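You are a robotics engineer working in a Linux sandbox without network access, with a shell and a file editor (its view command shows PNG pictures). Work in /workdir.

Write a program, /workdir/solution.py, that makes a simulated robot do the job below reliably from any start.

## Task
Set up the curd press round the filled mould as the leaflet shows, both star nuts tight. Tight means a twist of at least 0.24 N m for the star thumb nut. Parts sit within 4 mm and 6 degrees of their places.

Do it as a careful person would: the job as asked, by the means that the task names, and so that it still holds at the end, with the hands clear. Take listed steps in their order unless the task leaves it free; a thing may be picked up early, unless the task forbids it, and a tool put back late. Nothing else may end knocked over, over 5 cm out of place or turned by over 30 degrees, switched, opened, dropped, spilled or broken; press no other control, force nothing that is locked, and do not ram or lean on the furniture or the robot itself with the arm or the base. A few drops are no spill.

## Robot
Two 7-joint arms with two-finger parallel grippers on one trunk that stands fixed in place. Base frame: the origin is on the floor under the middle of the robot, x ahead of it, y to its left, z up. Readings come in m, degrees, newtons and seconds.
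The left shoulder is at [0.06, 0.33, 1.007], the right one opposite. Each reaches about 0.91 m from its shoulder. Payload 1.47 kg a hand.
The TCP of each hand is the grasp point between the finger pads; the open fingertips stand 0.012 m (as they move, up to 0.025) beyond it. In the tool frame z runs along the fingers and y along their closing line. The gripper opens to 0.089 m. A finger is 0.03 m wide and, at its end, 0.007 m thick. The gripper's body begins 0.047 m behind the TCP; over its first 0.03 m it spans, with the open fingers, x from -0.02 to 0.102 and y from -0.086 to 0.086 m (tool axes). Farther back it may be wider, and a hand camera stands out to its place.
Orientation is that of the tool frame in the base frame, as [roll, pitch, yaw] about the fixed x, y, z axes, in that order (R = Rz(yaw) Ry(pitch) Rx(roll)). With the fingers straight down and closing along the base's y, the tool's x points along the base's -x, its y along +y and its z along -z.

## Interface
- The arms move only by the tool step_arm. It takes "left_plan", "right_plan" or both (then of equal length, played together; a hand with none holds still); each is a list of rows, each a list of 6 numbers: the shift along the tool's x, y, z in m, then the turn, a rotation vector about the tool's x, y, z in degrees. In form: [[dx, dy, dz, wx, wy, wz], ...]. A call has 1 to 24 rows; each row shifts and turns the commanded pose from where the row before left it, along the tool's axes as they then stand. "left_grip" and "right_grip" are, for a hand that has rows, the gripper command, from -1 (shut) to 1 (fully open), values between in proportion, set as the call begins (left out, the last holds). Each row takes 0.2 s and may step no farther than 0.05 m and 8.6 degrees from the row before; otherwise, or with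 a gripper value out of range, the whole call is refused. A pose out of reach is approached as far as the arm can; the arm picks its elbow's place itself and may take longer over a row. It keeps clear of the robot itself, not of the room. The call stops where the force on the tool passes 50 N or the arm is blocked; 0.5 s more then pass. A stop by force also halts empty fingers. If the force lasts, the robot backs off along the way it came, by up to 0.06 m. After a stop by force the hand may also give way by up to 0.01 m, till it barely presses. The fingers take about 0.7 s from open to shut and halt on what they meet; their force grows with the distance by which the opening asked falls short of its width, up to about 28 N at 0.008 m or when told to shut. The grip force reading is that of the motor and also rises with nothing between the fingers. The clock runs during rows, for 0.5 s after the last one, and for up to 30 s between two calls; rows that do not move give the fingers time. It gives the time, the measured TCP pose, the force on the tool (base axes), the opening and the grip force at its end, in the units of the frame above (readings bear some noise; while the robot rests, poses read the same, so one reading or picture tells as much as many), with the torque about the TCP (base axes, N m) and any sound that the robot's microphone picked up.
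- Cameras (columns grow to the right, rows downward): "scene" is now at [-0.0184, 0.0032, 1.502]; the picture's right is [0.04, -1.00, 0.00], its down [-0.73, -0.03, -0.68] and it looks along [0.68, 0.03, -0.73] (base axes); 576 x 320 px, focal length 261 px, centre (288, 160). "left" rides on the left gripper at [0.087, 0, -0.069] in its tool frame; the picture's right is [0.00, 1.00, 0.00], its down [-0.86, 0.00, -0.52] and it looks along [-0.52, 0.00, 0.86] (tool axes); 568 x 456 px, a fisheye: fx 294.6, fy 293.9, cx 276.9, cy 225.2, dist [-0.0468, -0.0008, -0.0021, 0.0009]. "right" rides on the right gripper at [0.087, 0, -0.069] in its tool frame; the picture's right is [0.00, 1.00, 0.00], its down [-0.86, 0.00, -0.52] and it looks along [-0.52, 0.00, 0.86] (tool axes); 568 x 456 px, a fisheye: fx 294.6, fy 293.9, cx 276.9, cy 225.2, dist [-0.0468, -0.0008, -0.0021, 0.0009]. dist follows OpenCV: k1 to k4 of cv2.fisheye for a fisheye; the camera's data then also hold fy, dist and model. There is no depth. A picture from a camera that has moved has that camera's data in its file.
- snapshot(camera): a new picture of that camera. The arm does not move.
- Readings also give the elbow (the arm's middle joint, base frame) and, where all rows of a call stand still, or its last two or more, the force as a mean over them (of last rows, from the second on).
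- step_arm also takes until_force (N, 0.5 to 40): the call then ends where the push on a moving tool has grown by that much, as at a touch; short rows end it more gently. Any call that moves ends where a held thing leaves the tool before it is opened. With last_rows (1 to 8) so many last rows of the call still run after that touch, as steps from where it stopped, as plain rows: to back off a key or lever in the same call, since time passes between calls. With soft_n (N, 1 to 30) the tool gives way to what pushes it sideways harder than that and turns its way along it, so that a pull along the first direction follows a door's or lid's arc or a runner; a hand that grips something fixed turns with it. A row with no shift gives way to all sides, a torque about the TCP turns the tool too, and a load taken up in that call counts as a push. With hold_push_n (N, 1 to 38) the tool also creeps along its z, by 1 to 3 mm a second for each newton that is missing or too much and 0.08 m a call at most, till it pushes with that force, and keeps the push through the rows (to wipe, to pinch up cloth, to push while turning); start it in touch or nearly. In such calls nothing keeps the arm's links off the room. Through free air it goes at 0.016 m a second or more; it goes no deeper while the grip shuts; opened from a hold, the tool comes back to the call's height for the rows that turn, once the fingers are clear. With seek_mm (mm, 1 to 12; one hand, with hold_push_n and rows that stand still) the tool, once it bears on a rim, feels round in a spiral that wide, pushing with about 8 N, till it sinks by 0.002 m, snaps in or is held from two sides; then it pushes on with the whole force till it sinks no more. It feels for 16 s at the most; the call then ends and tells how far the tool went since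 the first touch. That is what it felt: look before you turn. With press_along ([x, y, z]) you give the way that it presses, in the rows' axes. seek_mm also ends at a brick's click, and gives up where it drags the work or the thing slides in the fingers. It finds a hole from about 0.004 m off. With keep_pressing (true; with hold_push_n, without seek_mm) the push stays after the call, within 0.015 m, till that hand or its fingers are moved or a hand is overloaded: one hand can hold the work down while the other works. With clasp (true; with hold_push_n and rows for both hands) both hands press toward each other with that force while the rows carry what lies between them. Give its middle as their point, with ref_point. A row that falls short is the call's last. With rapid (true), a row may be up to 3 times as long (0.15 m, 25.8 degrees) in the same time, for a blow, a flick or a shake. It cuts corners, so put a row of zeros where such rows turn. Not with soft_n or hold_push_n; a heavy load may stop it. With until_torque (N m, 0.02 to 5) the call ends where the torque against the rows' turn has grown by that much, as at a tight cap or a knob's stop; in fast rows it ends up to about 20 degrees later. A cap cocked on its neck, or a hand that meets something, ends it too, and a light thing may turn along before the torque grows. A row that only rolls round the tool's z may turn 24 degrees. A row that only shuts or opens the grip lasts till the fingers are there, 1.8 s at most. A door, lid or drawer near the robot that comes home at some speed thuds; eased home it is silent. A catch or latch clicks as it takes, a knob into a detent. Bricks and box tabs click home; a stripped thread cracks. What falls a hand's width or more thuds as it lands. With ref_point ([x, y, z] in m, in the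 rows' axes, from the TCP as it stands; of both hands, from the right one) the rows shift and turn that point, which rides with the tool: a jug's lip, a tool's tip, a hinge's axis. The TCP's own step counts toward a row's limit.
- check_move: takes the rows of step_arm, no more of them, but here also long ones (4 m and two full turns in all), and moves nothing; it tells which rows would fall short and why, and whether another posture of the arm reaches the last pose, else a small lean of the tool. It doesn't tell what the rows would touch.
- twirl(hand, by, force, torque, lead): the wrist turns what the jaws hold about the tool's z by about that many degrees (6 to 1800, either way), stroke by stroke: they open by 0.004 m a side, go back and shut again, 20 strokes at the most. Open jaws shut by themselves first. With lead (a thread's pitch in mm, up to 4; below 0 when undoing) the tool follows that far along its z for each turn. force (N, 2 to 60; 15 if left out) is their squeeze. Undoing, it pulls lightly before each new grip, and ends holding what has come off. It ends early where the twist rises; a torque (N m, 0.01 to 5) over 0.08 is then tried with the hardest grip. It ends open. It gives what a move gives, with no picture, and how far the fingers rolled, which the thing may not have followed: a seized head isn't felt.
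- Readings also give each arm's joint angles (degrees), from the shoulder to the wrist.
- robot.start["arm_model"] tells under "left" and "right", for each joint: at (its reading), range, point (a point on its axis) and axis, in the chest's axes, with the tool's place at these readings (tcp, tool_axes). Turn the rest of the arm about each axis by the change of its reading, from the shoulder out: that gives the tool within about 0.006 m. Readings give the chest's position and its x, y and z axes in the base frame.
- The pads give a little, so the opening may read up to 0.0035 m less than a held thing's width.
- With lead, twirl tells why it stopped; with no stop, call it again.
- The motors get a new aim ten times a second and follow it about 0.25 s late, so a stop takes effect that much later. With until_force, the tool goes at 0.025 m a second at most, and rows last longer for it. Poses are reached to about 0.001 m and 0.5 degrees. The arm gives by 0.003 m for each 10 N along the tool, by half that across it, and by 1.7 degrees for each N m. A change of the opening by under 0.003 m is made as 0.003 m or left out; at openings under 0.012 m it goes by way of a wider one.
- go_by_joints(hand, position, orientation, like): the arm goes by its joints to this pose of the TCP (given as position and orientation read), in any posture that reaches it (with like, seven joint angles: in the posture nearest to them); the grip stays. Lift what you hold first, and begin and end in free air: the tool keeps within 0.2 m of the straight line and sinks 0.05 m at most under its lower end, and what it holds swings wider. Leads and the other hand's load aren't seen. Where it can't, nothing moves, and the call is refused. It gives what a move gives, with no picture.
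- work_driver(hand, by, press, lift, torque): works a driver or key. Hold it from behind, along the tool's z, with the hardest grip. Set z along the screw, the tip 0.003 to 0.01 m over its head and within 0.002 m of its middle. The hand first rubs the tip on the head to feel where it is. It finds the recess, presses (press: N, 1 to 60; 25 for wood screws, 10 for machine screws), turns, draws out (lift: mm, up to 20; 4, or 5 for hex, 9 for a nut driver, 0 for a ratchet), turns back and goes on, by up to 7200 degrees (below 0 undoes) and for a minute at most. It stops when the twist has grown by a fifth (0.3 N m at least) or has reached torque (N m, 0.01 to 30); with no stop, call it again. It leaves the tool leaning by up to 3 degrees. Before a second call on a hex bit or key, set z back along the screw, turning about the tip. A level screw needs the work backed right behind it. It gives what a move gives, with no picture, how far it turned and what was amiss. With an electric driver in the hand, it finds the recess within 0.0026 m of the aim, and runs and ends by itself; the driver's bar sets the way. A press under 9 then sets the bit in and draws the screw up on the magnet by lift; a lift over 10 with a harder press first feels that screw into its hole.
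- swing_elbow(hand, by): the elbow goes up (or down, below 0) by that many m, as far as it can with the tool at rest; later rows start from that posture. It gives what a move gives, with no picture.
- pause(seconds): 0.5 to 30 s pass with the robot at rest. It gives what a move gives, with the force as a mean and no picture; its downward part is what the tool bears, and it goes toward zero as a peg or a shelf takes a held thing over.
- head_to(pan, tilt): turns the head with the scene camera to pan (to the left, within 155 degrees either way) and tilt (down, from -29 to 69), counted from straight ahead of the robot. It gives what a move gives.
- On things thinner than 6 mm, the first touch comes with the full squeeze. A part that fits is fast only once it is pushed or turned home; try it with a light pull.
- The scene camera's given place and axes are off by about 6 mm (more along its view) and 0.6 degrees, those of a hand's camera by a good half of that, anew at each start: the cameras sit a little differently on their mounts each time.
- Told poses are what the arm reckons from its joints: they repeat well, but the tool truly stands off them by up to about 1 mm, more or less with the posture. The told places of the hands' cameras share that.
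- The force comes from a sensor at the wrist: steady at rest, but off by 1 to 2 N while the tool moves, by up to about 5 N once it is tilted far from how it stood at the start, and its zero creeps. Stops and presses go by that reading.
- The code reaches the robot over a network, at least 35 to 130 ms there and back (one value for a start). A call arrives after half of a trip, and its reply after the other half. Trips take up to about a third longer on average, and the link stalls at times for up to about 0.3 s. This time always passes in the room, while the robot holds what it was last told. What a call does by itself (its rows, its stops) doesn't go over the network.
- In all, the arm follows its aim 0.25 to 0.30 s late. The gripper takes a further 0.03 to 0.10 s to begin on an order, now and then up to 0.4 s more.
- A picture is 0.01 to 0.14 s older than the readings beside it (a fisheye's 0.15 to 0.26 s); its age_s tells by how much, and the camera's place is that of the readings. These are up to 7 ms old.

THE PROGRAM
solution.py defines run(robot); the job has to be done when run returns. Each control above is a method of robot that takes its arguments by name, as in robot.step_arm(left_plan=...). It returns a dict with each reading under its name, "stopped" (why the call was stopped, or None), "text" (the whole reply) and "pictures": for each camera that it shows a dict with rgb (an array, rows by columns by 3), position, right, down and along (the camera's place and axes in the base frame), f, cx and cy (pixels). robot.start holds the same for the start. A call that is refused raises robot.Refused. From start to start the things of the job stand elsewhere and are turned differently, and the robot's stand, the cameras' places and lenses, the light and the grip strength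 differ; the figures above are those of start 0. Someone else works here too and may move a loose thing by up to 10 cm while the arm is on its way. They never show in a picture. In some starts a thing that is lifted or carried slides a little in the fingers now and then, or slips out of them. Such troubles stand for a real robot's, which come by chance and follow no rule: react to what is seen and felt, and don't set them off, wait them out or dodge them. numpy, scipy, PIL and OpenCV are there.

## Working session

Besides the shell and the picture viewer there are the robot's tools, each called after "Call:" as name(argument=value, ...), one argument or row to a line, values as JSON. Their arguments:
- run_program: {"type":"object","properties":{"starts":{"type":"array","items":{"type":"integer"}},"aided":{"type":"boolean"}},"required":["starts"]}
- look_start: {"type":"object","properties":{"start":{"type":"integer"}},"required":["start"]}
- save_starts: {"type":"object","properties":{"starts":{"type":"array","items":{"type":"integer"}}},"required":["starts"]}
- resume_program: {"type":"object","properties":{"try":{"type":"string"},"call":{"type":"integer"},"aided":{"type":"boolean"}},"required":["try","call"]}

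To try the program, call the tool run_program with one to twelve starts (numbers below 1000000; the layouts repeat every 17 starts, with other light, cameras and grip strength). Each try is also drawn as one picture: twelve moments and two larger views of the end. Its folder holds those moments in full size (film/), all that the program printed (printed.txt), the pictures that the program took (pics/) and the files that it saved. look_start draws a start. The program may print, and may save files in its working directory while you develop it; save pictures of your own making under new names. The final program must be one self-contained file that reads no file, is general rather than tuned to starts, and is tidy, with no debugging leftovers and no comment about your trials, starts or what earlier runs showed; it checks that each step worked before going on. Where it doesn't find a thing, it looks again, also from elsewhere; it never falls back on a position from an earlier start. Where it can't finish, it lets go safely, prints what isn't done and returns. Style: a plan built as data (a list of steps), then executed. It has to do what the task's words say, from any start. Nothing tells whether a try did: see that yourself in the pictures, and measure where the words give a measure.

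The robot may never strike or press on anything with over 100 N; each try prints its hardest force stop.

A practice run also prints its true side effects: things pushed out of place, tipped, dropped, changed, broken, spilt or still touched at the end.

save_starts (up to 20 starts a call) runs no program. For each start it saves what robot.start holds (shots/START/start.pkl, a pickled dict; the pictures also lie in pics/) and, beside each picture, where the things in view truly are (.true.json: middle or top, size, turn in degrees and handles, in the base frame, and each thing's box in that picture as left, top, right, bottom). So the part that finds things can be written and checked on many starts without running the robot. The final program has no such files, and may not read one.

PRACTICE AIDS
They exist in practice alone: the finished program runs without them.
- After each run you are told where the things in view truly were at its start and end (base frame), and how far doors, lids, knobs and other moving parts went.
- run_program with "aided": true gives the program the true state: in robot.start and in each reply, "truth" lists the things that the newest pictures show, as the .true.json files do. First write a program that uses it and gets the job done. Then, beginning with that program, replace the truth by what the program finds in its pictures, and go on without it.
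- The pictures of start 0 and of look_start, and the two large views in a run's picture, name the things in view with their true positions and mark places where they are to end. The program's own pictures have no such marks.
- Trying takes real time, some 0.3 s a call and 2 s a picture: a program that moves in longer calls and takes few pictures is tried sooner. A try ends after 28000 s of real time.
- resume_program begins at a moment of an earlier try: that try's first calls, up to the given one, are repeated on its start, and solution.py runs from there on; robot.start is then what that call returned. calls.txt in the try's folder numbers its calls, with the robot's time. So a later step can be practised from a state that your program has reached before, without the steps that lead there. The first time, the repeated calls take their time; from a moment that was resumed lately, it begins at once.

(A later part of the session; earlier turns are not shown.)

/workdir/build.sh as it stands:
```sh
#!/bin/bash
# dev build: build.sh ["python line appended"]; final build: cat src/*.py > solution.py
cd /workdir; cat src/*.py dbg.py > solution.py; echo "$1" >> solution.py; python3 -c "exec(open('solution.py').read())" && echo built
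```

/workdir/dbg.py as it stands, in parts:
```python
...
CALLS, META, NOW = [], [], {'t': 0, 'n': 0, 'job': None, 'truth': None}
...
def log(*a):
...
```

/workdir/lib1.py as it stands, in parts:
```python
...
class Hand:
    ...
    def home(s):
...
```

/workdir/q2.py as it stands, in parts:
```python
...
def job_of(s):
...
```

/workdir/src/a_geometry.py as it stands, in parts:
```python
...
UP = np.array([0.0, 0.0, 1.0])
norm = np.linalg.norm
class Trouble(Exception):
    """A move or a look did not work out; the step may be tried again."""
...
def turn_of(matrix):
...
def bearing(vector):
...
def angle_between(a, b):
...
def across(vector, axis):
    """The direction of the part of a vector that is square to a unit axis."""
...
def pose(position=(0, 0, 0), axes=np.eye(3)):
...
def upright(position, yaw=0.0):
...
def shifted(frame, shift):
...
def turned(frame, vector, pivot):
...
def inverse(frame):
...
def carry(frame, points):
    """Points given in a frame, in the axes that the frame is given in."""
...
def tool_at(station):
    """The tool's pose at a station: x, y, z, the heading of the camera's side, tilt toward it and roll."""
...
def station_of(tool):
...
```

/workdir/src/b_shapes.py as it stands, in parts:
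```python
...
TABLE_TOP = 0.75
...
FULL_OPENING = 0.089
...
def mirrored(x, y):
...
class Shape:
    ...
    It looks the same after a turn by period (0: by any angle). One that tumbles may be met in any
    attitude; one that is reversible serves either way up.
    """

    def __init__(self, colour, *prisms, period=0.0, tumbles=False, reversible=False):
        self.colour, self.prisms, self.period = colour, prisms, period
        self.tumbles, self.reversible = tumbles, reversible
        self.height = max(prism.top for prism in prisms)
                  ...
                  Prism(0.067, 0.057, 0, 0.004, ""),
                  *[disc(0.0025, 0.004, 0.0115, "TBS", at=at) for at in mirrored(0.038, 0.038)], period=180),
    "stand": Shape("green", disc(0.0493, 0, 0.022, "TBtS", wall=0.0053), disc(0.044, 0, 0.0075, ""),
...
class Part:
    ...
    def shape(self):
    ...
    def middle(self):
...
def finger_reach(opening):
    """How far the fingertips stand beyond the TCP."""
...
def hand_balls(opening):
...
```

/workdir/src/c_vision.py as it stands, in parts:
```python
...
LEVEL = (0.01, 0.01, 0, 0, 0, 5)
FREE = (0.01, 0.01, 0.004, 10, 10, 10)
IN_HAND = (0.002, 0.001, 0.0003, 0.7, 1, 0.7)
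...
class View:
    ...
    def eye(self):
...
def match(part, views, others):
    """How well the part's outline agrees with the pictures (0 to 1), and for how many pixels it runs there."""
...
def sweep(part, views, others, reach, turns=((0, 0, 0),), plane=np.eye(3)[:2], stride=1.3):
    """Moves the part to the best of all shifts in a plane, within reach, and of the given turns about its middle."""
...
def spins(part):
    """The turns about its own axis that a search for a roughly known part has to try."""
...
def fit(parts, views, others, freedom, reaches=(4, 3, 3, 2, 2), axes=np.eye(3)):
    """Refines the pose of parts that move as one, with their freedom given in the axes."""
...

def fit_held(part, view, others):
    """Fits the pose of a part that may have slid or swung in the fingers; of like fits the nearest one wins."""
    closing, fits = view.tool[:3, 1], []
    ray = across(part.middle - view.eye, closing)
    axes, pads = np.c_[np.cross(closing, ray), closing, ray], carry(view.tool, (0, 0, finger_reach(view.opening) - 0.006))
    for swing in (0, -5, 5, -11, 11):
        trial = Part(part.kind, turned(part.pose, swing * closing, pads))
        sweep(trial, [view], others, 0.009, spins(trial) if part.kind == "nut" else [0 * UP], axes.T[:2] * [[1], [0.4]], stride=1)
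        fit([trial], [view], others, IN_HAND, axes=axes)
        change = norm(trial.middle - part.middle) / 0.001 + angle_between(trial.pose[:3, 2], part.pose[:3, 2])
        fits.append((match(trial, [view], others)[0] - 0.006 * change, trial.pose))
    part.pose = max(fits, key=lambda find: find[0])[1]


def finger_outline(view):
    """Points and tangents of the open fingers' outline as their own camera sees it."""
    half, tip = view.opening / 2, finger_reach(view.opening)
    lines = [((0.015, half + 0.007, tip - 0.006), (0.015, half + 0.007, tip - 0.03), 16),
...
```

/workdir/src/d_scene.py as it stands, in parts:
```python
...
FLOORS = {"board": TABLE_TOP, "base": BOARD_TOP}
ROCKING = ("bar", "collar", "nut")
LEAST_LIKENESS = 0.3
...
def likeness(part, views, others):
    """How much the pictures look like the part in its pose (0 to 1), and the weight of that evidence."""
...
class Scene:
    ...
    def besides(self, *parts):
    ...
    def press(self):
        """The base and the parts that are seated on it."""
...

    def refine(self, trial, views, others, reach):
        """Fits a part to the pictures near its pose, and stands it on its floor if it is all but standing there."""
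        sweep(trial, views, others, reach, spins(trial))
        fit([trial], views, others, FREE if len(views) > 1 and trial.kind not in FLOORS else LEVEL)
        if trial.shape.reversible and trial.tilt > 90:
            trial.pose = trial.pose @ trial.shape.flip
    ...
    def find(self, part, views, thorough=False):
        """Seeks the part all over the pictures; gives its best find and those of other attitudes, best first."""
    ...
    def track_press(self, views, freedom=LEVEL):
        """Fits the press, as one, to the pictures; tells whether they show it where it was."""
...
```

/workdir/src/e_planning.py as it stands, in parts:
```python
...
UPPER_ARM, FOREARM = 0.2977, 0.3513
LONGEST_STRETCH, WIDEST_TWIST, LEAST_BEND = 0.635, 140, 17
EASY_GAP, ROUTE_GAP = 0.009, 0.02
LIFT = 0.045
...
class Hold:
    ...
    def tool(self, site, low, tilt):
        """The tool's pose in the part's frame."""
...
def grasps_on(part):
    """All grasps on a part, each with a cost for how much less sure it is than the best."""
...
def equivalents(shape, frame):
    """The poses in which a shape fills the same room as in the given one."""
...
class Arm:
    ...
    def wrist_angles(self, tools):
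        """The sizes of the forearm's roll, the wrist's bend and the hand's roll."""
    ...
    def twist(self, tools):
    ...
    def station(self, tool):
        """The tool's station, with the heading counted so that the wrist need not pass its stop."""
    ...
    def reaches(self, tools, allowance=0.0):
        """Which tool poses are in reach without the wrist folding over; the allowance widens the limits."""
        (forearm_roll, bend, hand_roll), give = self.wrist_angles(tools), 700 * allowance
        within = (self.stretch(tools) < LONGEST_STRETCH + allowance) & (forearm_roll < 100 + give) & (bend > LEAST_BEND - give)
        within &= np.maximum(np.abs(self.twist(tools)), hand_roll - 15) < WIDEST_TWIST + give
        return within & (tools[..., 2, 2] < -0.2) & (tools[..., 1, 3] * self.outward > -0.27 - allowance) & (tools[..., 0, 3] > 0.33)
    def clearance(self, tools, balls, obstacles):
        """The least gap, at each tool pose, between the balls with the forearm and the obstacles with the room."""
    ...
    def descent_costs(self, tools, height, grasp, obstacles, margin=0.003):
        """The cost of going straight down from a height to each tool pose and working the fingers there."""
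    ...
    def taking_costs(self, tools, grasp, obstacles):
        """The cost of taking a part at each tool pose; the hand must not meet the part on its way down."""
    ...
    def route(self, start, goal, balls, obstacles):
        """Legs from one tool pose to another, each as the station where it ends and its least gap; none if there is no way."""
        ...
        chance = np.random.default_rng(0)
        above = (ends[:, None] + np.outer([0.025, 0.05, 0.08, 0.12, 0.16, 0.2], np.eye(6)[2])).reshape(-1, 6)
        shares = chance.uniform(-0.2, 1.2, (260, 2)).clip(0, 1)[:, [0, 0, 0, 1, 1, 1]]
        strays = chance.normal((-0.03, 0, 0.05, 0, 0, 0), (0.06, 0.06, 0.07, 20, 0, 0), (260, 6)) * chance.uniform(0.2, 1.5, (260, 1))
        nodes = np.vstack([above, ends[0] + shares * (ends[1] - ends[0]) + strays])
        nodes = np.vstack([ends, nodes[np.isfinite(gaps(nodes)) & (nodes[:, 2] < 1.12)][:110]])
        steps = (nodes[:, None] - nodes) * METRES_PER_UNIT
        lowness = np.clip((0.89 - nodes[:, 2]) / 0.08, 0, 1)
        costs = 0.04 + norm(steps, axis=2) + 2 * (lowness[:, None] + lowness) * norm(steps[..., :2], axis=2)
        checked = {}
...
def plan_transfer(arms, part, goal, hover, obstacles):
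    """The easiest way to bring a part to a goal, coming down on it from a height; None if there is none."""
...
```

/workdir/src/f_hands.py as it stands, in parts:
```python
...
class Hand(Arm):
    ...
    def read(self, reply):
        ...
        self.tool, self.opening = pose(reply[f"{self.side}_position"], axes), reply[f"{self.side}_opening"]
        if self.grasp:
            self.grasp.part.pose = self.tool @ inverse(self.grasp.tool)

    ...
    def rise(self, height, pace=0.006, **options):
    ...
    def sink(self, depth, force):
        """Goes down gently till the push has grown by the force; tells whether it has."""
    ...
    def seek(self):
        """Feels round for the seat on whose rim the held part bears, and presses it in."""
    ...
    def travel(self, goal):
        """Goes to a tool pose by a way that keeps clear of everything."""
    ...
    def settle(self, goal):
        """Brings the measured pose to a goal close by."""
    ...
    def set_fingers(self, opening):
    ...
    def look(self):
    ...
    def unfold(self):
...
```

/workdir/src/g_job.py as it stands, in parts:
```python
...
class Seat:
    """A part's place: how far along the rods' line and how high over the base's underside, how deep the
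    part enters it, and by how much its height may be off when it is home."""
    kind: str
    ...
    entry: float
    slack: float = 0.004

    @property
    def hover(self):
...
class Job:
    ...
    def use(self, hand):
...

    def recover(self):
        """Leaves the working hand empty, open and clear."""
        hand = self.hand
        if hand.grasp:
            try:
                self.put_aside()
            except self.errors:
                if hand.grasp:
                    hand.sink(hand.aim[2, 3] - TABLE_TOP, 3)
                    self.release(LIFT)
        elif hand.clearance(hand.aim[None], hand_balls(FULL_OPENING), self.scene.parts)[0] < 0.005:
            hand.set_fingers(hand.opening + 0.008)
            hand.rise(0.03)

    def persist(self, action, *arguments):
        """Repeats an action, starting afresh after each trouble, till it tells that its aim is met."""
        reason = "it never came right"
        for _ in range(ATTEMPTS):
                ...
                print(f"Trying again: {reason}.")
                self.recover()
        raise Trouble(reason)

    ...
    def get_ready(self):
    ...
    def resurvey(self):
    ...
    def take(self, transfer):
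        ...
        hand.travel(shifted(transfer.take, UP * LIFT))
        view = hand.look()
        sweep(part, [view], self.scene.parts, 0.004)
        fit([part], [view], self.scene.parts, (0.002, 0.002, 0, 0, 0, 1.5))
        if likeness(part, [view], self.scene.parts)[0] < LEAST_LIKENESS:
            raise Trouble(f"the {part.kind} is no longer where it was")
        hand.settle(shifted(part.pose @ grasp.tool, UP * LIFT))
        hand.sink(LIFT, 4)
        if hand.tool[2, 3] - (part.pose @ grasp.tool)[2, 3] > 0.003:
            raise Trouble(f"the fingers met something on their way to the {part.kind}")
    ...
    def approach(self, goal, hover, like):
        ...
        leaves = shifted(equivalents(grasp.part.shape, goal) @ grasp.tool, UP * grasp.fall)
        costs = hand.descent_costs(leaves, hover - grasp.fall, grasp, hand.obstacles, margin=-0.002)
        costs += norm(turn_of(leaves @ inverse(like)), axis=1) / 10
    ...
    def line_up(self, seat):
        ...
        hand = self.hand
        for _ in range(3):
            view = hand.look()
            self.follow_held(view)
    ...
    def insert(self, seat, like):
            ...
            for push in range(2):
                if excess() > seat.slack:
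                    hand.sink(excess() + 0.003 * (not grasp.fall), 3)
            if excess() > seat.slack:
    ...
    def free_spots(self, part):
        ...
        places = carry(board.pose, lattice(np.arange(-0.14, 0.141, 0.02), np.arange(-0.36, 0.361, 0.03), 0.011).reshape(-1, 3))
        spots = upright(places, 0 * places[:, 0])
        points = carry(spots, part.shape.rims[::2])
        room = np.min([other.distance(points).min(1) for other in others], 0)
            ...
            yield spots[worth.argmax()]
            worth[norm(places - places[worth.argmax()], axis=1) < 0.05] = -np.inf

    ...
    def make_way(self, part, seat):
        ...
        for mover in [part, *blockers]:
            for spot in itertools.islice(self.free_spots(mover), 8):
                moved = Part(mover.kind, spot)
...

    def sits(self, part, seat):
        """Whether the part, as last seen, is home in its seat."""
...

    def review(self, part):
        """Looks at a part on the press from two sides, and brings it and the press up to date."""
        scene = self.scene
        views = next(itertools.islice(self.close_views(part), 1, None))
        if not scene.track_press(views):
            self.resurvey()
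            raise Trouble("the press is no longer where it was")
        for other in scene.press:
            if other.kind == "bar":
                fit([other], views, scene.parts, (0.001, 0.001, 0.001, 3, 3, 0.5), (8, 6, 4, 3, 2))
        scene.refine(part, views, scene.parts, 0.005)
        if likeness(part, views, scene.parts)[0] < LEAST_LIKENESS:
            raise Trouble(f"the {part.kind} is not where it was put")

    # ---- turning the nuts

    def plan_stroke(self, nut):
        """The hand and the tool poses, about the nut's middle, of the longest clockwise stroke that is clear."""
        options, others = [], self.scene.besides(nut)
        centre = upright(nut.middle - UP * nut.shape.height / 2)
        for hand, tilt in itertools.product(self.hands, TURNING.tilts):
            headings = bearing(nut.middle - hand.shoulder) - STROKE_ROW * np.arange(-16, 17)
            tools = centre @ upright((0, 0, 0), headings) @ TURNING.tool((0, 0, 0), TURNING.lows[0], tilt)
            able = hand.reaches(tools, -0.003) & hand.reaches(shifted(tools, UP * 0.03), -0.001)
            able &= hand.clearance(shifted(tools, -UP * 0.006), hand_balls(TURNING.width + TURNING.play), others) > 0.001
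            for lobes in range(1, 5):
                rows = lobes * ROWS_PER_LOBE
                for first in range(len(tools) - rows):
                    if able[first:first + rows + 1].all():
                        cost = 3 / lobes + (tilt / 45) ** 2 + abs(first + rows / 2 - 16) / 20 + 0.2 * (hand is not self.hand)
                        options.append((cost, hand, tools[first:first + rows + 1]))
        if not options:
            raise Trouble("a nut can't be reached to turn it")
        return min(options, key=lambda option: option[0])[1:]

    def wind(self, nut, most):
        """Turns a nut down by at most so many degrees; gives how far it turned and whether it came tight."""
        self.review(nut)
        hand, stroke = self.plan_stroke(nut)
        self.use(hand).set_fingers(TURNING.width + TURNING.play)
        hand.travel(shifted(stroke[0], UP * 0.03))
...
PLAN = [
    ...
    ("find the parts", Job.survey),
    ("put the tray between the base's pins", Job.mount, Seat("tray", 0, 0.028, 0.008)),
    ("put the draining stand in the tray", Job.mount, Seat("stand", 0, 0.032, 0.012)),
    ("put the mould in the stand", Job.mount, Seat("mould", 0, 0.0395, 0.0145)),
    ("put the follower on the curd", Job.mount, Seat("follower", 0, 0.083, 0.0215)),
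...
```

```bash
cd /workdir && python3 - <<'E'
def sub(f,*pairs):
    p='src/'+f;s=open(p).read()
    for a,b in zip(pairs[::2],pairs[1::2]):
        assert s.count(a)==1,(f,s.count(a),a)
        s=s.replace(a,b)
    open(p,'w').write(s)
open('ed.py','w').write('''def sub(f,*pairs):
    p='/workdir/src/'+f;s=open(p).read()
    for a,b in zip(pairs[::2],pairs[1::2]):
        assert s.count(a)==1,(f,s.count(a),a)
        s=s.replace(a,b)
    open(p,'w').write(s)
def between(f,a,b,new):
    p='/workdir/src/'+f;s=open(p).read();i=s.index(a);j=s.index(b,i);open(p,'w').write(s[:i]+new+s[j:])
''')
from ed import *
between('c_vision.py','def fit_held','def finger_outline','''def fit_held(part, view, others):
    """Fits the pose of a part that may have slid, swung or sagged in the fingers; of like fits the nearest wins."""
    closing, fits = view.tool[:3, 1], []
    ray = across(part.middle - view.eye, closing)
    axes, pads = np.c_[np.cross(closing, ray), closing, ray], carry(view.tool, (0, 0, finger_reach(view.opening) - 0.006))
    sag = np.cross(UP, part.middle - pads) * 45
    for swing, sags, drop in itertools.product((0, -5, 5, -11, 11), range(1 + (norm(sag) > 1)), (0, 0.004)):
        trial = Part(part.kind, shifted(turned(part.pose, swing * closing + sags * sag, pads), -UP * drop))
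        turns = spins(trial) if part.kind == "nut" else [0 * UP]
        sweep(trial, [view], others, part.shape.sure_reach, turns, axes.T[:2] * [[1], [0.4]], stride=1)
        fit([trial], [view], others, IN_HAND, axes=axes)
        change = norm(trial.middle - part.middle) / 0.001 + angle_between(trial.pose[:3, 2], part.pose[:3, 2])
        fits.append((match(trial, [view], others)[0] - 0.012 * change, trial.pose))
    part.pose = max(fits, key=lambda find: find[0])[1]


''')
sub('b_shapes.py','''    attitude; one that is reversible serves either way up.
''','''    attitude; one that is reversible serves either way up. Beyond sure_reach, a search in a single
    picture may take one of its edges for another.
''','tumbles=False, reversible=False):','tumbles=False, reversible=False, sure_reach=0.009):',
'self.tumbles, self.reversible = tumbles, reversible','self.tumbles, self.reversible, self.sure_reach = tumbles, reversible, sure_reach',
'mirrored(0.038, 0.038)], period=180)','mirrored(0.038, 0.038)], period=180, sure_reach=0.001)')
between('d_scene.py','    def refine','        if trial.shape.reversible and','''    def refine(self, trial, views, others, reach):
        """Fits a part to the pictures near its pose, and stands it on its floor if it is all but standing there."""
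        sweep(trial, views, others, reach, spins(trial))
        fit([trial], views, others, FREE if len(views) > 1 and trial.kind not in FLOORS else LEVEL)
''')
sub('e_planning.py','0.635, 140, 17','0.635, 158, 17','np.maximum(np.abs(self.twist(tools)), hand_roll - 15) < WIDEST_TWIST + give','np.maximum(np.abs(self.twist(tools)), hand_roll) < WIDEST_TWIST + give',
'(0.06, 0.06, 0.07, 20, 0, 0)','(0.06, 0.06, 0.07, 20, 7, 0)','[:4]:\n        ends','[:8]:\n        ends',
'costs = 0.04 + norm(steps, axis=2) + 2','costs = 0.04 + norm(steps, axis=2) + np.abs(steps[..., 4]) + 2')
sub('f_hands.py','''        if self.grasp:
            self.grasp.part.pose''','''        forearm_roll, bend = reply[f"{self.side}_joint angles"][4:6]
        self.folded = bend < 5 or abs(forearm_roll) > 130
        if self.grasp:
            self.grasp.part.pose''')
between('g_job.py','    def recover','    def persist','''    def recover(self):
        """Leaves the working hand empty, clear and with its wrist unfolded."""
        hand = self.hand
        if hand.grasp:
            with contextlib.suppress(*self.errors):
                self.put_aside()
        if hand.grasp:
            hand.sink(hand.aim[2, 3] - TABLE_TOP, 3)
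            self.release(LIFT)
        elif hand.clearance(hand.aim[None], hand_balls(FULL_OPENING), self.scene.parts)[0] < 0.005:
            hand.set_fingers(hand.opening + 0.008)
            hand.rise(0.03)
        if hand.folded:
            hand.rise(max(1.04 - hand.aim[2, 3], 0), 0.02)
            hand.unfold()

''')
sub('g_job.py','''                self.recover()
        raise Trouble(reason)''','''                with contextlib.suppress(*self.errors):
                    self.recover()
        raise Trouble(reason)''',
'''        view = hand.look()
        sweep(part, [view], self.scene.parts, 0.004)
        fit([part], [view], self.scene.parts, (0.002, 0.002, 0, 0, 0, 1.5))
        if likeness(part, [view], self.scene.parts)[0] < LEAST_LIKENESS:
            raise Trouble(f"the {part.kind} is no longer where it was")
        hand.settle(shifted(part.pose @ grasp.tool, UP * LIFT))
        hand.sink(LIFT, 4)
        if hand.tool[2, 3] - (part.pose @ grasp.tool)[2, 3] > 0.003:''','''        hand.settle(shifted(transfer.take, UP * LIFT))
        view, seen = hand.look(), copy.copy(part)
        sweep(seen, [view], hand.scene.besides(part), 0.002)
        if likeness(seen, [view], hand.scene.besides(part))[0] < LEAST_LIKENESS:
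            raise Trouble(f"the {part.kind} is no longer where it was")
        hand.sink(LIFT, 4)
        if hand.tool[2, 3] - transfer.take[2, 3] > 0.003:''',
'''        costs = hand.descent_costs(leaves, hover - grasp.fall, grasp, hand.obstacles, margin=-0.002)''',
'''        costs = hand.descent_costs(shifted(leaves, UP * 0.003), hover - grasp.fall - 0.003, grasp, hand.obstacles, -0.003)''',
'''        for _ in range(3):
            self.line_up(seat)''','''        for attempt in range(3):
            self.line_up(seat)''',
'''            if excess() > seat.slack:
                hand.seek()''','''            if excess() > seat.slack and attempt >= seat.plain_tries:
                hand.seek()''',
'''    part enters it, and by how much its height may be off when it is home."""''','''    part enters it, by how much its height may be off when it is home, and how often to try without feeling round."""''',
'''    slack: float = 0.004
''','''    slack: float = 0.004
    plain_tries: int = 0
''',
'Seat("tray", 0, 0.028, 0.008)','Seat("tray", 0, 0.028, 0.008, plain_tries=2)',
'Seat("stand", 0, 0.032, 0.012)','Seat("stand", 0, 0.032, 0.012, plain_tries=2)',
'Seat("mould", 0, 0.0395, 0.0145)','Seat("mould", 0, 0.0395, 0.0145, plain_tries=1)',
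'''        spots = upright(places, 0 * places[:, 0])
''','''        yaws = (0, 45, 90, 135) if part.shape.period == 180 else (0,)
        places, yaws = np.repeat(places, len(yaws), 0), np.tile(yaws, len(places))
        spots = upright(places, yaws)
''','''            worth[norm(places - places[worth.argmax()], axis=1) < 0.05] = -np.inf''','''            worth[(norm(places - places[worth.argmax()], axis=1) < 0.07) & (yaws == yaws[worth.argmax()])] = -np.inf''',
'itertools.islice(self.free_spots(mover), 8)','itertools.islice(self.free_spots(mover), 20)')
between('g_job.py','    def sits','    # ---- turning','''    def review(self, part):
        """Looks at a part on the press from two sides, and brings it and the press up to date."""
        scene = self.scene
        views = next(itertools.islice(self.close_views(part), 1, None))
        if not scene.track_press(views):
            self.resurvey()
            raise Trouble("the press is no longer where it was")
        for other in scene.press:
            if other.kind == "bar":
                fit([other], views, scene.parts, (0.001, 0.001, 0.001, 3, 3, 0.5), (8, 6, 4, 3, 2))
        sweep(part, views, scene.parts, 0.005, spins(part))
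        fit([part], views, scene.parts, FREE)
        if likeness(part, views, scene.parts)[0] < LEAST_LIKENESS:
            raise Trouble(f"the {part.kind} is not where it was put")
        return views

    def confirm(self, part, seat):
        """Tells whether the part is seen to be home in its seat; if so, it counts as a piece of the press."""
        scene, views = self.scene, self.review(part)
        places = equivalents(part.shape, scene.press[0].pose @ pose((seat.offset, 0, seat.height)))
        place = places[norm(turn_of(places @ inverse(part.pose)), axis=1).argmin()]
        misses = carry(part.pose, part.shape.rims) - carry(place, part.shape.rims)
        askew = part.shape.period == 180 and norm(turn_of(place @ inverse(part.pose))) > 5.5
        if askew or norm(misses.mean(0)[:2]) > 0.0036 or np.abs(misses[:, 2]).max() > seat.slack + 0.001:
            return False
        if seat.kind not in ROCKING:
            part.pose = upright([*part.middle[:2], place[2, 3]], bearing(part.pose[:3, 0]))
            fit([part], views, scene.parts, LEVEL, (3, 2, 2))
        part.seated = True
        scene.parts.append(scene.parts.pop(scene.parts.index(part)))
        return True

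    def mount(self, seat):
        """Brings a part to its seat; tells whether it is seen to be home."""
        scene, place = self.scene, self.place_of(seat)
        part = min((part for part in scene.loose if part.kind == seat.kind),
                   key=lambda part: (norm(part.middle - place[:3, 3]) > 0.05, part.tilt))
        self.examine(part)
        if norm(part.middle - place[:3, 3]) < 0.05 and self.confirm(part, seat):
            return True
        transfer = plan_transfer(self.hands, part, self.place_of(seat), seat.hover, scene.besides(part))
        if not transfer:
            return self.make_way(part, seat)
        self.take(transfer)
        self.insert(seat, transfer.leave)
        return self.confirm(part, seat)

''')
E
OMP_NUM_THREADS=1 python3 h.py 018; export OMP_NUM_THREADS=1; (python3 q2.py 0 2 5 7 12 > o1.txt 2>&1 &  python3 q2.py 1 10 15 16 > o2.txt 2>&1; wait); cat o1.txt o2.txt
```

```text
tray 10 mean [ 0.3 -0.6  2.3  0.2] sd [0.5 1.6 1.5 0.7] max [1.3 3.5 4.8 1.8]
stand 15 mean [-0.  -0.4 -0.2 -0.4] sd [0.7 0.8 0.9 1. ] max [1.6 1.7 2.  2.2]
mould 16 mean [ 0.4 -0.4  0.4 -0.1] sd [0.4 0.5 0.5 0.3] max [1.1 1.2 1.  0.6]
follower 8 mean [ 0.9 -0.7  1.8  0.1] sd [0.6 1.  0.9 1.1] max [1.6 2.5 3.  1.5]
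block 2 mean [ 1.1 -0.5  1.5 -0.1] sd [0.1 0.3 0.1 0.5] max [1.2 0.8 1.5 0.6]
bar 2 mean [ 1.3 -0.8  1.  -0.2] sd [0.7 0.3 0.3 0. ] max [2.  1.  1.2 0.2]
collar 7 mean [ 0.5  0.   0.  -0. ] sd [0.4 1.5 0.6 0.9] max [1.3 3.6 1.1 1.4]
0 tra r t20/20|sta l t20/20|mou l t20/20|fol r t20/20|blo r t20/20|bar l t45/45|col r t40/40|col r t20/20|nut r t40/40|nut r t20/20|l 12 t20|r 12 t20 15 30
2 tra r t20/20|sta l t22/20|mou l t10/10|fol r t10/10|blo r t10/10|bar r t15/15|col r t40/40|COLLAR NONE|nut r t40/40|nut r t35/40|r 6 t30|l 24 t0 8 29
5 tra r t20/20|sta l t12/10|mou l t20/20|fol r t20/20|blo r t20/20|bar r t15/15|col r t40/40|col l t20/20|nut r t40/40|nut r t20/20|r 6 t40|l 24 t0 8 30
7 tra r t20/20|sta l t10/10|mou l t20/20|fol r t10/10|blo r t10/10|bar r t15/15|col r t30/30|col r t-0/50|nut r t30/30|nut r t-27/20|l 12 t30|r 24 t0 8 29
12 tra l t0/0|sta l t-1/0|mou l t10/10|fol r t10/10|blo r t10/10|bar r t15/15|col r t60/60|col r t-5/50|nut r t20/20|nut r t10/10|l 24 t0|r 24 t0 13 28
1 tra r t20/20|sta l t30/30|mou l t30/30|fol r t10/10|blo r t20/20|bar r t15/15|col r t10/10|col r t30/30|nut r t20/20|nut r t30/30|r 24 t0|r 6 t30 9 33
10 tra l t10/10|sta r t20/20|mou l t50/50|fol r t20/20|blo r t20/20|bar l t45/45|col l t20/20|col r t20/20|nut r t40/40|nut r t20/20|l 12 t20|r 12 t20 25 30
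15 tra l t0/0|sta l t0/0|mou l t20/20|fol r t10/10|blo r t10/10|bar l t40/40|col r t30/30|col r t20/20|nut r t30/30|nut r t10/10|l 24 t0|r 18 t10 17 29
16 tra r t0/0|sta l t30/30|mou r t30/30|fol r t10/10|blo r t20/20|BAR NONE|col r t30/30|col r t10/10|nut r t30/30|nut r t20/20|l 12 t30|r 18 t20 12 30
```

```bash
cd /workdir && python3 - <<'E'
from ed import *
sub('e_planning.py','''        above = (ends[:, None] + np.outer([0.025, 0.05, 0.08, 0.12, 0.16, 0.2], np.eye(6)[2])).reshape(-1, 6)
''','''        escapes = [(0, up) for up in (0.025, 0.05, 0.08, 0.12, 0.16, 0.2)] + list(itertools.product((-0.06, -0.13), (0.01, 0.05, 0.11)))
        above = (ends[:, None] + np.array(escapes) @ np.eye(6)[[0, 2]]).reshape(-1, 6)
''','[:110]])','[:130]])')
E
cat > q.py <<'E'
from q2 import *
def upto(s,kind,nth=0):
    j=job_of(s);sc=j.scene
    for _,f,*a in PLAN:
        if not a: continue
        seat=a[0];k=seat.kind;goal=j.place_of(seat);p=min((p for p in sc.loose if p.kind==k),key=lambda p:p.tilt)
        if k==kind:
            if nth==0: return j,p,seat,goal
            nth-=1
        p.pose=goal;p.seated=True;sc.parts.remove(p);sc.parts.append(p)
if __name__=='__main__':
  for s in (0,10,16):
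    j,p,seat,goal=upto(s,'mould');t=plan_transfer(j.hands,p,goal,seat.hover,j.scene.besides(p));print(s,station_of(t.take),station_of(t.leave))
    for st,g in t.arm.route(shifted(t.take,UP*LIFT),shifted(t.leave,UP*seat.hover),t.grasp.balls,j.scene.besides(p)): print('   ',st.round(3),g.round(4))
  j,p,seat,goal=upto(2,'collar',1);obs=j.scene.besides(p);print(p.middle,j.scene.press[0].middle,[ (o.kind,o.middle) for o in j.scene.loose])
  for arm in j.hands:
      for c,g in grasps_on(p):
        takes=equivalents(p.shape,p.pose)@g.tool;r=arm.reaches(takes,-0.003)
        if r.any():
            cl=arm.clearance(takes[r],hand_balls(g.opening),obs);i=cl.argmax()
            if cl[i]>-0.003: print(arm.side,station_of(takes[r][i]).round(3),cl[i].round(4),arm.taking_costs(takes,g,obs).min())
E
OMP_NUM_THREADS=1 python3 q.py
```

```text
0 [ 0.7532  0.196   0.8182 -9.9995 20.     -0.    ] [  0.7351  -0.0033   0.8577 -30.1097  20.      -0.    ]
    [  0.753   0.196   0.888 -10.     20.     -0.   ] 0.0189
    [  0.662   0.126   0.918 -31.498  20.552  -0.   ] 0.0205
    [  0.675  -0.003   0.898 -30.11   20.     -0.   ] 0.0217
    [  0.735  -0.003   0.888 -30.11   20.     -0.   ] 0.0126
10 [ 0.7269  0.3031  0.8182 -9.9992 20.     -0.    ] [  0.7359  -0.0009   0.8577 -30.032   20.      -0.    ]
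    [ 0.727  0.303  0.888 -9.999 20.    -0.   ] 0.04
    [  0.655   0.156   0.918 -31.443  20.552  -0.   ] 0.04
    [  0.676  -0.001   0.898 -30.032  20.     -0.   ] 0.0233
    [  0.736  -0.001   0.888 -30.032  20.     -0.   ] 0.0126
16 [ 0.7118  0.083   0.8192 19.9968 30.     -0.    ] [ 0.7345 -0.0992  0.8587  0.0141 30.     -0.    ]
    [ 0.65   0.026  0.919 -1.412 30.552 -0.   ] 0.0134
    [ 0.692 -0.077  0.924  2.747 32.642 -0.   ] 0.0209
    [ 0.734 -0.099  0.889  0.014 30.    -0.   ] 0.0156
[ 0.548  -0.0447  0.768 ] [ 0.6842 -0.0217  0.854 ] [('nut', array([ 0.594 , -0.3546,  0.77  ])), ('nut', array([ 0.6054, -0.4267,  0.756 ])), ('collar', array([ 0.548 , -0.0447,  0.768 ]))]
left [ 0.531 -0.051  0.785 20.043 70.    -0.   ] -0.003 inf
left [ 0.533 -0.047  0.79  10.043 60.    -0.   ] -0.0028 inf
left [ 0.531 -0.051  0.788 20.043 70.    -0.   ] -0.0012 inf
right [  0.531  -0.039   0.788 -19.957  70.     -0.   ] -0.0018 inf
```

```bash
cd /workdir && python3 - <<'E'
from ed import *
sub('e_planning.py','(forearm_roll < 100 + give) & (bend > LEAST_BEND - give)','(forearm_roll < 145 + give) & (bend > LEAST_BEND + forearm_roll / 12 - give)')
E
cat > t.py <<'E'
def _run(robot):
    j=Job(robot);j.get_ready();j.scene.parts.append(Part('board',upright([0.75,0,0.75])));j.scene.parts.append(Part('base',upright([0.95,0.9,0.761])))
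    rng=np.random.default_rng(int(abs(robot.start['left_position'][0])*1e4))
    for h in j.hands:
        j.use(h);n=0
        while n<30:
            st=np.r_[rng.uniform([0.5,-0.15*h.outward,0.985][0],0.75),h.outward*rng.uniform(-0.1,0.4),rng.uniform(0.985,1.0),rng.uniform(-180,180),rng.choice([-30,0,20,50,60,70,70]),0]
            T=tool_at(st)
            if not h.reaches(T) or h.clearance(T[None],hand_balls(.089),h.obstacles)[0]<0.02: continue
            n+=1
            try: h.travel(T);e=''
            except Trouble as t: e=str(t)
            J=NOW['rep'][h.side+'_joint angles'];log(h.side[0],h.station(T).round(2),np.round(h.wrist_angles(T)),np.round(J),e)
            if h.folded: log('FOLDED');h.unfold()
E
./build.sh "$(cat t.py)"; OMP_NUM_THREADS=1 python3 q2.py 2 12 9
```

```text
built
2 tra r t20/20|sta l t22/20|mou l t10/10|fol r t10/10|blo r t10/10|bar r t15/15|col l t40/40|col l t70/70|nut r t40/40|nut r t35/40|r 6 t30|l 24 t0 9 29
12 tra l t0/0|sta l t-1/0|mou l t10/10|fol r t10/10|blo r t10/10|bar r t15/15|col r t50/50|col r t-5/50|nut r t10/10|nut r t10/10|l 24 t0|r 24 t0 14 28
9 tra l t10/10|sta l t10/10|mou l t20/20|fol r t10/10|blo r t10/10|bar r t10/10|col r t10/10|col r t30/30|nut r t20/20|nut r t30/30|l 24 t0|r 12 t30 11 31
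```

Call:
run_program(
  starts=[2,5],
  aided=true,
)

```text
start 2: the program ran to its end; ended at 259 s after 74 calls; force stops 0; side effects: none; picture: runs/020_start2/film.png
truly, at the start (base frame, m): press base middle [0.685, -0.022, 0.854], turned -179.0 degrees; whey tray middle [0.605, 0.225, 0.769], turned -90.0 degrees; draining stand middle [0.711, 0.379, 0.771], turned 48.0 degrees; cheese mould middle [0.75, 0.198, 0.793], turned -90.0 degrees; follower disc middle [0.72, -0.305, 0.778], turned -90.0 degrees; pressure block middle [0.734, -0.388, 0.782], turned -24.0 degrees; cross bar middle [0.665, -0.228, 0.782], turned 0.0 degrees; brass collar middle [0.549, -0.045, 0.768], turned -102.0 degrees; brass collar middle [0.557, -0.15, 0.768], turned 147.0 degrees; star thumb nut middle [0.595, -0.355, 0.77], turned 169.0 degrees; star thumb nut middle [0.607, -0.426, 0.761], turned 32.0 degrees; dairy board middle [0.7, -0.02, 0.761], turned -90.0 degrees
truly, at the end (base frame, m): press base middle [0.685, -0.022, 0.854], turned -179.0 degrees; whey tray middle [0.605, 0.225, 0.769], turned -90.0 degrees; draining stand middle [0.711, 0.379, 0.771], turned 48.0 degrees; cheese mould middle [0.75, 0.198, 0.793], turned -90.0 degrees; follower disc middle [0.72, -0.305, 0.778], turned -90.0 degrees; pressure block middle [0.734, -0.388, 0.782], turned -24.0 degrees; cross bar middle [0.665, -0.228, 0.782], turned 0.0 degrees; brass collar middle [0.549, -0.045, 0.768], turned -102.0 degrees; brass collar middle [0.557, -0.15, 0.768], turned 147.0 degrees; star thumb nut middle [0.595, -0.355, 0.77], turned 169.0 degrees; star thumb nut middle [0.607, -0.426, 0.761], turned 32.0 degrees; dairy board middle [0.7, -0.02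, 0.761], turned -90.0 degrees; curd press leaflet middle [0.977, -0.024, 0.883], turned -90.0 degrees
truly, parts that move: nutcracker lever turns from -95 (shut) to 0 (open) degrees: -95 at the start, -95 to -95 on the way, -95 at the end

start 5: the program ran to its end; ended at 263 s after 74 calls; force stops 0; side effects: none; picture: runs/020_start5/film.png
truly, at the start (base frame, m): press base middle [0.713, -0.019, 0.854], turned -179.0 degrees; whey tray middle [0.605, 0.175, 0.769], turned -90.0 degrees; draining stand middle [0.687, 0.332, 0.771], turned 56.0 degrees; cheese mould middle [0.716, 0.174, 0.793], turned -170.0 degrees; follower disc middle [0.72, -0.355, 0.778], turned -90.0 degrees; pressure block middle [0.692, -0.46, 0.782], turned 158.0 degrees; cross bar middle [0.665, -0.278, 0.782], turned 0.0 degrees; brass collar middle [0.579, -0.177, 0.768], turned 154.0 degrees; brass collar middle [0.662, -0.234, 0.768], turned 174.0 degrees; star thumb nut middle [0.63, -0.35, 0.77], turned -90.0 degrees; star thumb nut middle [0.759, -0.452, 0.77], turned -136.0 degrees; dairy board middle [0.7, -0.07, 0.761], turned -90.0 degrees
truly, at the end (base frame, m): press base middle [0.713, -0.019, 0.854], turned -179.0 degrees; whey tray middle [0.605, 0.175, 0.769], turned -90.0 degrees; draining stand middle [0.687, 0.332, 0.771], turned 56.0 degrees; cheese mould middle [0.716, 0.174, 0.793], turned -170.0 degrees; follower disc middle [0.72, -0.355, 0.778], turned -90.0 degrees; pressure block middle [0.692, -0.46, 0.782], turned 158.0 degrees; cross bar middle [0.665, -0.278, 0.782], turned 0.0 degrees; brass collar middle [0.579, -0.177, 0.768], turned 154.0 degrees; brass collar middle [0.662, -0.234, 0.768], turned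 174.0 degrees; star thumb nut middle [0.63, -0.35, 0.77], turned -90.0 degrees; star thumb nut middle [0.759, -0.452, 0.77], turned -136.0 degrees; dairy board middle [0.7, -0.07, 0.761], turned -90.0 degrees; curd press leaflet middle [0.975, -0.07, 0.883], turned -90.0 degrees
truly, parts that move: nutcracker lever turns from -95 (shut) to 0 (open) degrees: -95 at the start, -95 to -95 on the way, -95 at the end
```

```bash
cd /workdir && cat runs/020_start2/log.txt | cut -c12-150 | sed 's/  */ /g'; grep -c FOLDED runs/020_start5/log.txt;  grep -B1 "FOLDED\|hand" runs/020_start5/log.txt | cut -c12-170 | sed 's/  */ /g'
```

```text
 l [ 0.64 0.2 0.99 -105.05 60. -0. ] [ 54. 98. 119.] [ -7. 40. -1. 71. 54. 98. -120.] 
 l [ 0.62 0.22 0.99 7.6 70. -0. ] [123. 29. 136.] [ -7. 40. -1. 71. 54. 98. -120.] the left hand found no clear way
 l [ 0.72 0.39 0.99 31.2 60. -0. ] [ 85. 26. 101.] [ -7. 40. -1. 71. 54. 98. -120.] the left hand found no clear way
 l [ 0.7 0.15 0.99 -14.29 20. -0. ] [ 1. 47. 2.] [ 33. 24. -21. 90. 10. 48. -5.] 
 l [ 0.55 0.28 0.99 86.53 70. -0. ] [ 58. 100. 131.] [ 71. 33. -49. 103. -40. 85. 123.] 
 l [ 0.7 0.32 0.99 35.32 60. -0. ] [ 83. 38. 107.] [ 56. 20. -53. 114. -75. 24. 110.] 
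 l [ 0.53 0.25 1. 117.38 -0. -0. ] [ 0. 68. 127.] [ 50. 0. -41. 112. -0. 68. 127.] 
 l [ 0.54 -0.08 0.99 22.71 20. -0. ] [20. 66. 76.] [ 63. 27. -21. 83. -10. 64. 71.] 
 l [ 0.69 0.25 0.99 -50.52 70. -0. ] [ 92. 52. 122.] [ 16. 17. -25. 114. 99. 58. -125.] 
 l [ 0.57 0.12 1. -106.89 60. -0. ] [ 57. 89. 121.] [ 16. 25. -20. 95. 62. 94. -125.] 
 l [ 0.54 0.2 1. -30.74 70. -0. ] [125. 28. 137.] [ 25. -15. -13. 145. 136. 24. -149.] 
 FOLDED
 l [ 0.73 0.33 0.99 -93.52 -30. -0. ] [30. 88. 82.] [ 4. 48. 13. 48. -39. 91. -79.] 
 l [ 0.57 0.35 1. -91.38 20. -0. ] [ 20. 75. 108.] [ -37. 11. 29. 101. 15. 73. -105.] 
 l [ 0.74 0.02 0.99 24.63 60. -0. ] [69. 53. 98.] [ 22. 42. 22. 75. -83. 62. 102.] 
 l [ 0.63 0.38 0.99 -94.1 0. -0. ] [ 0. 72. 99.] [-57. 38. 73. 88. -37. 81. -76.] 
 l [ 0.69 0.09 1. 61.43 20. -0. ] [20. 85. 91.] [ 14. 47. 31. 50. -42. 91. 98.] 
 l [ 0.61 -0.04 0.99 -129.85 -30. -0. ] [30. 85. 82.] [ 22. 52. 50. 52. -66. 99. -72.] 
 l [ 0.54 0.12 0.99 89.77 20. -0. ] [ 17. 83. 125.] [ -2. 24. 42. 88. -31. 88. 134.] 
 l [ 0.54 0.12 1. -107.9 70. -0. ] [ 63. 94. 128.] [ 13. 24. -18. 102. 68. 99. -131.] 
 l [ 0.67 0.11 1. 51.26 70. -0. ] [ 72. 81. 117.] [ 13. 24. -18. 102. 68. 99. -131.] the left hand found no clear way
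 l [ 0.68 0.36 0.99 -133.79 -30. -0. ] [ 31. 47. 113.] [ 34. 17. -35. 104. -18. 43. -121.] 
 l [ 0.61 0.19 0.99 -144.62 0. -0. ] [ 0. 72. 130.] [ 34. 19. -24. 90. 8. 72. -135.] 
 l [ 0.55 -0.02 0.99 -60.82 60. -0. ] [ 89. 26. 105.] [ 41. 5. -9. 123. 99. 26. -115.] 
 l [ 0.56 0.29 0.99 69.71 50. -0. ] [ 53. 74. 116.] [ 41. 5. -9. 123. 99. 26. -115.] the left hand found no clear way
 l [ 0.52 0.05 1. -151.52 20. -0. ] [ 16. 88. 129.] [ 36. 22. -15. 83. 21. 89. -133.] 
 l [ 0.52 0.18 1. 104.35 0. -0. ] [ 0. 69. 122.] [ 36. 1. -18. 110. 0. 69. 122.] 
 l [ 0.59 0.08 0.99 24.24 60. -0. ] [ 76. 53. 112.] [ 50. 10. -11. 116. -76. 52. 115.] 
 l [ 0.58 0.27 0.99 32.76 50. -0. ] [66. 38. 96.] [ 38. -6. -20. 132. -71. 40. 101.] 
 l [ 0.61 0.24 1. -114.08 20. -0. ] [ 19. 83. 116.] [ 35. 28. -46. 82. 37. 90. -127.] 
 l [ 0.7 -0.04 1. -81.03 50. -0. ] [54. 56. 88.] [ 39. 42. -32. 72. 76. 67. -94.] 
 r [ 0.63 -0.08 0.99 -24.84 70. -0. ] [ 88. 58. 123.] [-74. -69. 95. 120. 8. 15. 70.] 
 r [ 0.51 -0.26 0.99 68.25 70. -0. ] [ 77. 74. 130.] [-74. -69. 95. 120. 8. 15. 70.] the right hand found no clear way
 r [ 0.71 -0.18 0.99 77.45 70. -0. ] [ 76. 74. 117.] [-74. -69. 95. 120. 8. 15. 70.] the right hand found no clear way
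 r [ 0.59 0.02 0.99 50.27 20. -0. ] [ 9. 47. 24.] [-121. -21. 148. 96. 24. 49. -34.] 
 r [ 0.6 -0.09 1. -26.65 20. -0. ] [20. 57. 65.] [-102. -20. 124. 101. 1. 55. 51.] 
 r [ 0.58 -0.23 1. 122.4 -30. -0. ] [33. 63. 86.] [-122. -7. 142. 111. -29. 60. -89.] 
 r [ 0.51 -0.27 0.99 23.42 20. -0. ] [ 9. 41. 22.] [-137. 22. 146. 138. -11. 42. -8.] 
 r [ 0.61 -0.34 1. -31.71 0. -0. ] [ 0. 72. 31.] [-146. -19. 138. 92. 13. 73. 22.] 
 r [ 0.73 -0.1 1. -40.87 50. -0. ] [54. 64. 94.] [-117. -46. 129. 77. -16. 51. 78.] 
 r [ 0.73 -0.06 0.99 49.92 50. -0. ] [55. 28. 72.] [-117. -46. 129. 77. -16. 51. 78.] the right hand found no clear way
 r [ 0.72 -0.35 0.99 -59.06 0. -0. ] [ 0. 85. 57.] [-164. -48. 141. 51. 28. 89. 46.] 
 r [ 0.53 -0.37 0.99 -155.38 50. -0. ] [ 19. 126. 155.] [-144. -59. 113. 59. 15. 125. 128.] 
 r [ 0.66 0.05 1. 73.32 70. -0. ] [ 91. 48. 115.] [-144. -59. 113. 59. 15. 125. 128.] the right hand found no clear way
 r [ 0.53 -0.13 0.99 -10.33 70. -0. ] [102. 46. 128.] [-47. -38. 72. 140. -99. 11. 144.] 
 r [ 0.56 -0.24 1. -79.19 -0. -0. ] [ 0. 69. 89.] [-48. 14. 63. 104. -13. 70. 98.] 
 r [ 0.57 -0.05 1. 65.84 50. -0. ] [65. 35. 92.] [-60. 54. 90. 125. -44. 21. -18.] 
 r [ 0.59 -0.03 0.99 -71.51 60. -0. ] [ 52. 109. 117.] [-60. 54. 90. 125. -44. 21. -18.] the right hand found no clear way
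 r [ 0.5 0.04 0.99 19.96 0. -0. ] [ 0. 73. 20.] [ -6. 33. 62. 86. -29. 79. 37.] 
 r [ 0.55 -0.05 0.99 108.43 20. -0. ] [21. 69. 93.] [-37. 51. 87. 93. -34. 74. -58.] 
 r [ 0.74 -0.32 0.99 -74.58 70. -0. ] [ 70. 86. 113.] [ 1. 50. 34. 68. -92. 100. 116.] 
 r [ 0.58 -0.15 0.99 125.36 70. -0. ] [ 55. 114. 126.] [ 1. 50. 34. 68. -92. 100. 116.] the right hand found no clear way
 r [ 0.6 -0.36 0.99 -127.23 20. -0. ] [ 15. 89. 133.] [-35. 36. 58. 78. -41. 100. 149.] 
 r [ 0.69 -0.31 1. 78.46 20. -0. ] [21. 75. 88.] [-50. 66. 93. 73. -52. 87. -52.] 
 r [ 0.72 -0.31 0.99 105.73 0. -0. ] [ 0. 85. 104.] [-26. 62. 80. 48. -62. 101. -83.] 
 r [ 0.69 -0.34 1. -93.79 -30. -0. ] [30. 83. 77.] [-50. 56. 73. 68. -23. 82. 104.] 
 r [ 0.53 -0.13 0.99 102.4 70. -0. ] [ 65. 90. 128.] [-65. 100. 101. 113. -35. 65. -63.] 
 r [ 0.55 -0. 0.99 116.58 70. -0. ] [ 65. 93. 122.] [-37. 96. 102. 89. -32. 72. -70.] 
 r [ 0.67 -0.11 0.99 -13.49 70. -0. ] [102. 41. 124.] [-37. 96. 102. 89. -32. 72. -70.] the right hand found no clear way
 r [ 0.67 -0.13 1. 110.64 -30. -0. ] [30. 84. 78.] [ -3. 54. 67. 61. -75. 106. -64.] 
 r [ 0.58 -0.08 1. -108.63 20. -0. ] [ 13. 100. 139.] [ 7. 45. 49. 56. -41. 108. 152.] 
 END cpu 9
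1
 l [ 0.51 0.13 0.99 67.92 20. -0. ] [ 21. 72. 107.] [-77. -22. 99. 108. 2. 69. 90.] 
 l [ 0.74 0.26 0.99 -27.31 70. -0. ] [113. 27. 125.] [-77. -22. 99. 108. 2. 69. 90.] the left hand found no clear way

 l [ 0.58 0.35 0.99 103.5 70. -0. ] [ 55. 108. 130.] [-134. -40. 145. 85. -39. 97. 122.] 
 l [ 0.64 0.15 1. -74.28 70. -0. ] [ 82. 67. 121.] [-134. -40. 145. 85. -39. 97. 122.] the left hand found no clear way

 l [ 0.67 0.3 1. -97.78 50. -0. ] [ 46. 97. 115.] [-171. -49. 134. 61. 74. 113. -123.] 
 l [ 0.51 -0.07 1. 6.11 70. -0. ] [ 88. 58. 122.] [-171. -49. 134. 61. 74. 113. -123.] the left hand found no clear way
 l [ 0.52 0.04 1. -7.51 70. -0. ] [113. 35. 130.] [-171. -49. 134. 61. 74. 113. -123.] the left hand found no clear way

 r [ 0.71 -0.12 0.99 59.6 70. -0. ] [ 92. 49. 117.] [ -39. 36. 59. 104. 71. 25. -118.] 
 r [ 0.51 -0.37 1. -107.08 70. -0. ] [ 51. 108. 135.] [ -39. 36. 59. 104. 71. 25. -118.] the right hand found no clear way

 r [ 0.66 -0.34 0.99 -32.17 70. -0. ] [105. 40. 127.] [-97. -58. 90. 134. -20. -14. 81.] 
 FOLDED

 r [ 0.56 -0.38 0.99 23.74 50. -0. ] [67. 27. 88.] [-30. -14. 18. 140. 78. 30. -98.] 
 r [ 0.52 -0.39 0.99 -124.01 60. -0. ] [ 40. 112. 138.] [-30. -14. 18. 140. 78. 30. -98.] the right hand found no clear way
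 r [ 0.58 0.03 1. -34.24 70. -0. ] [ 73. 79. 119.] [-30. -14. 18. 140. 78. 30. -98.] the right hand found no clear way
```

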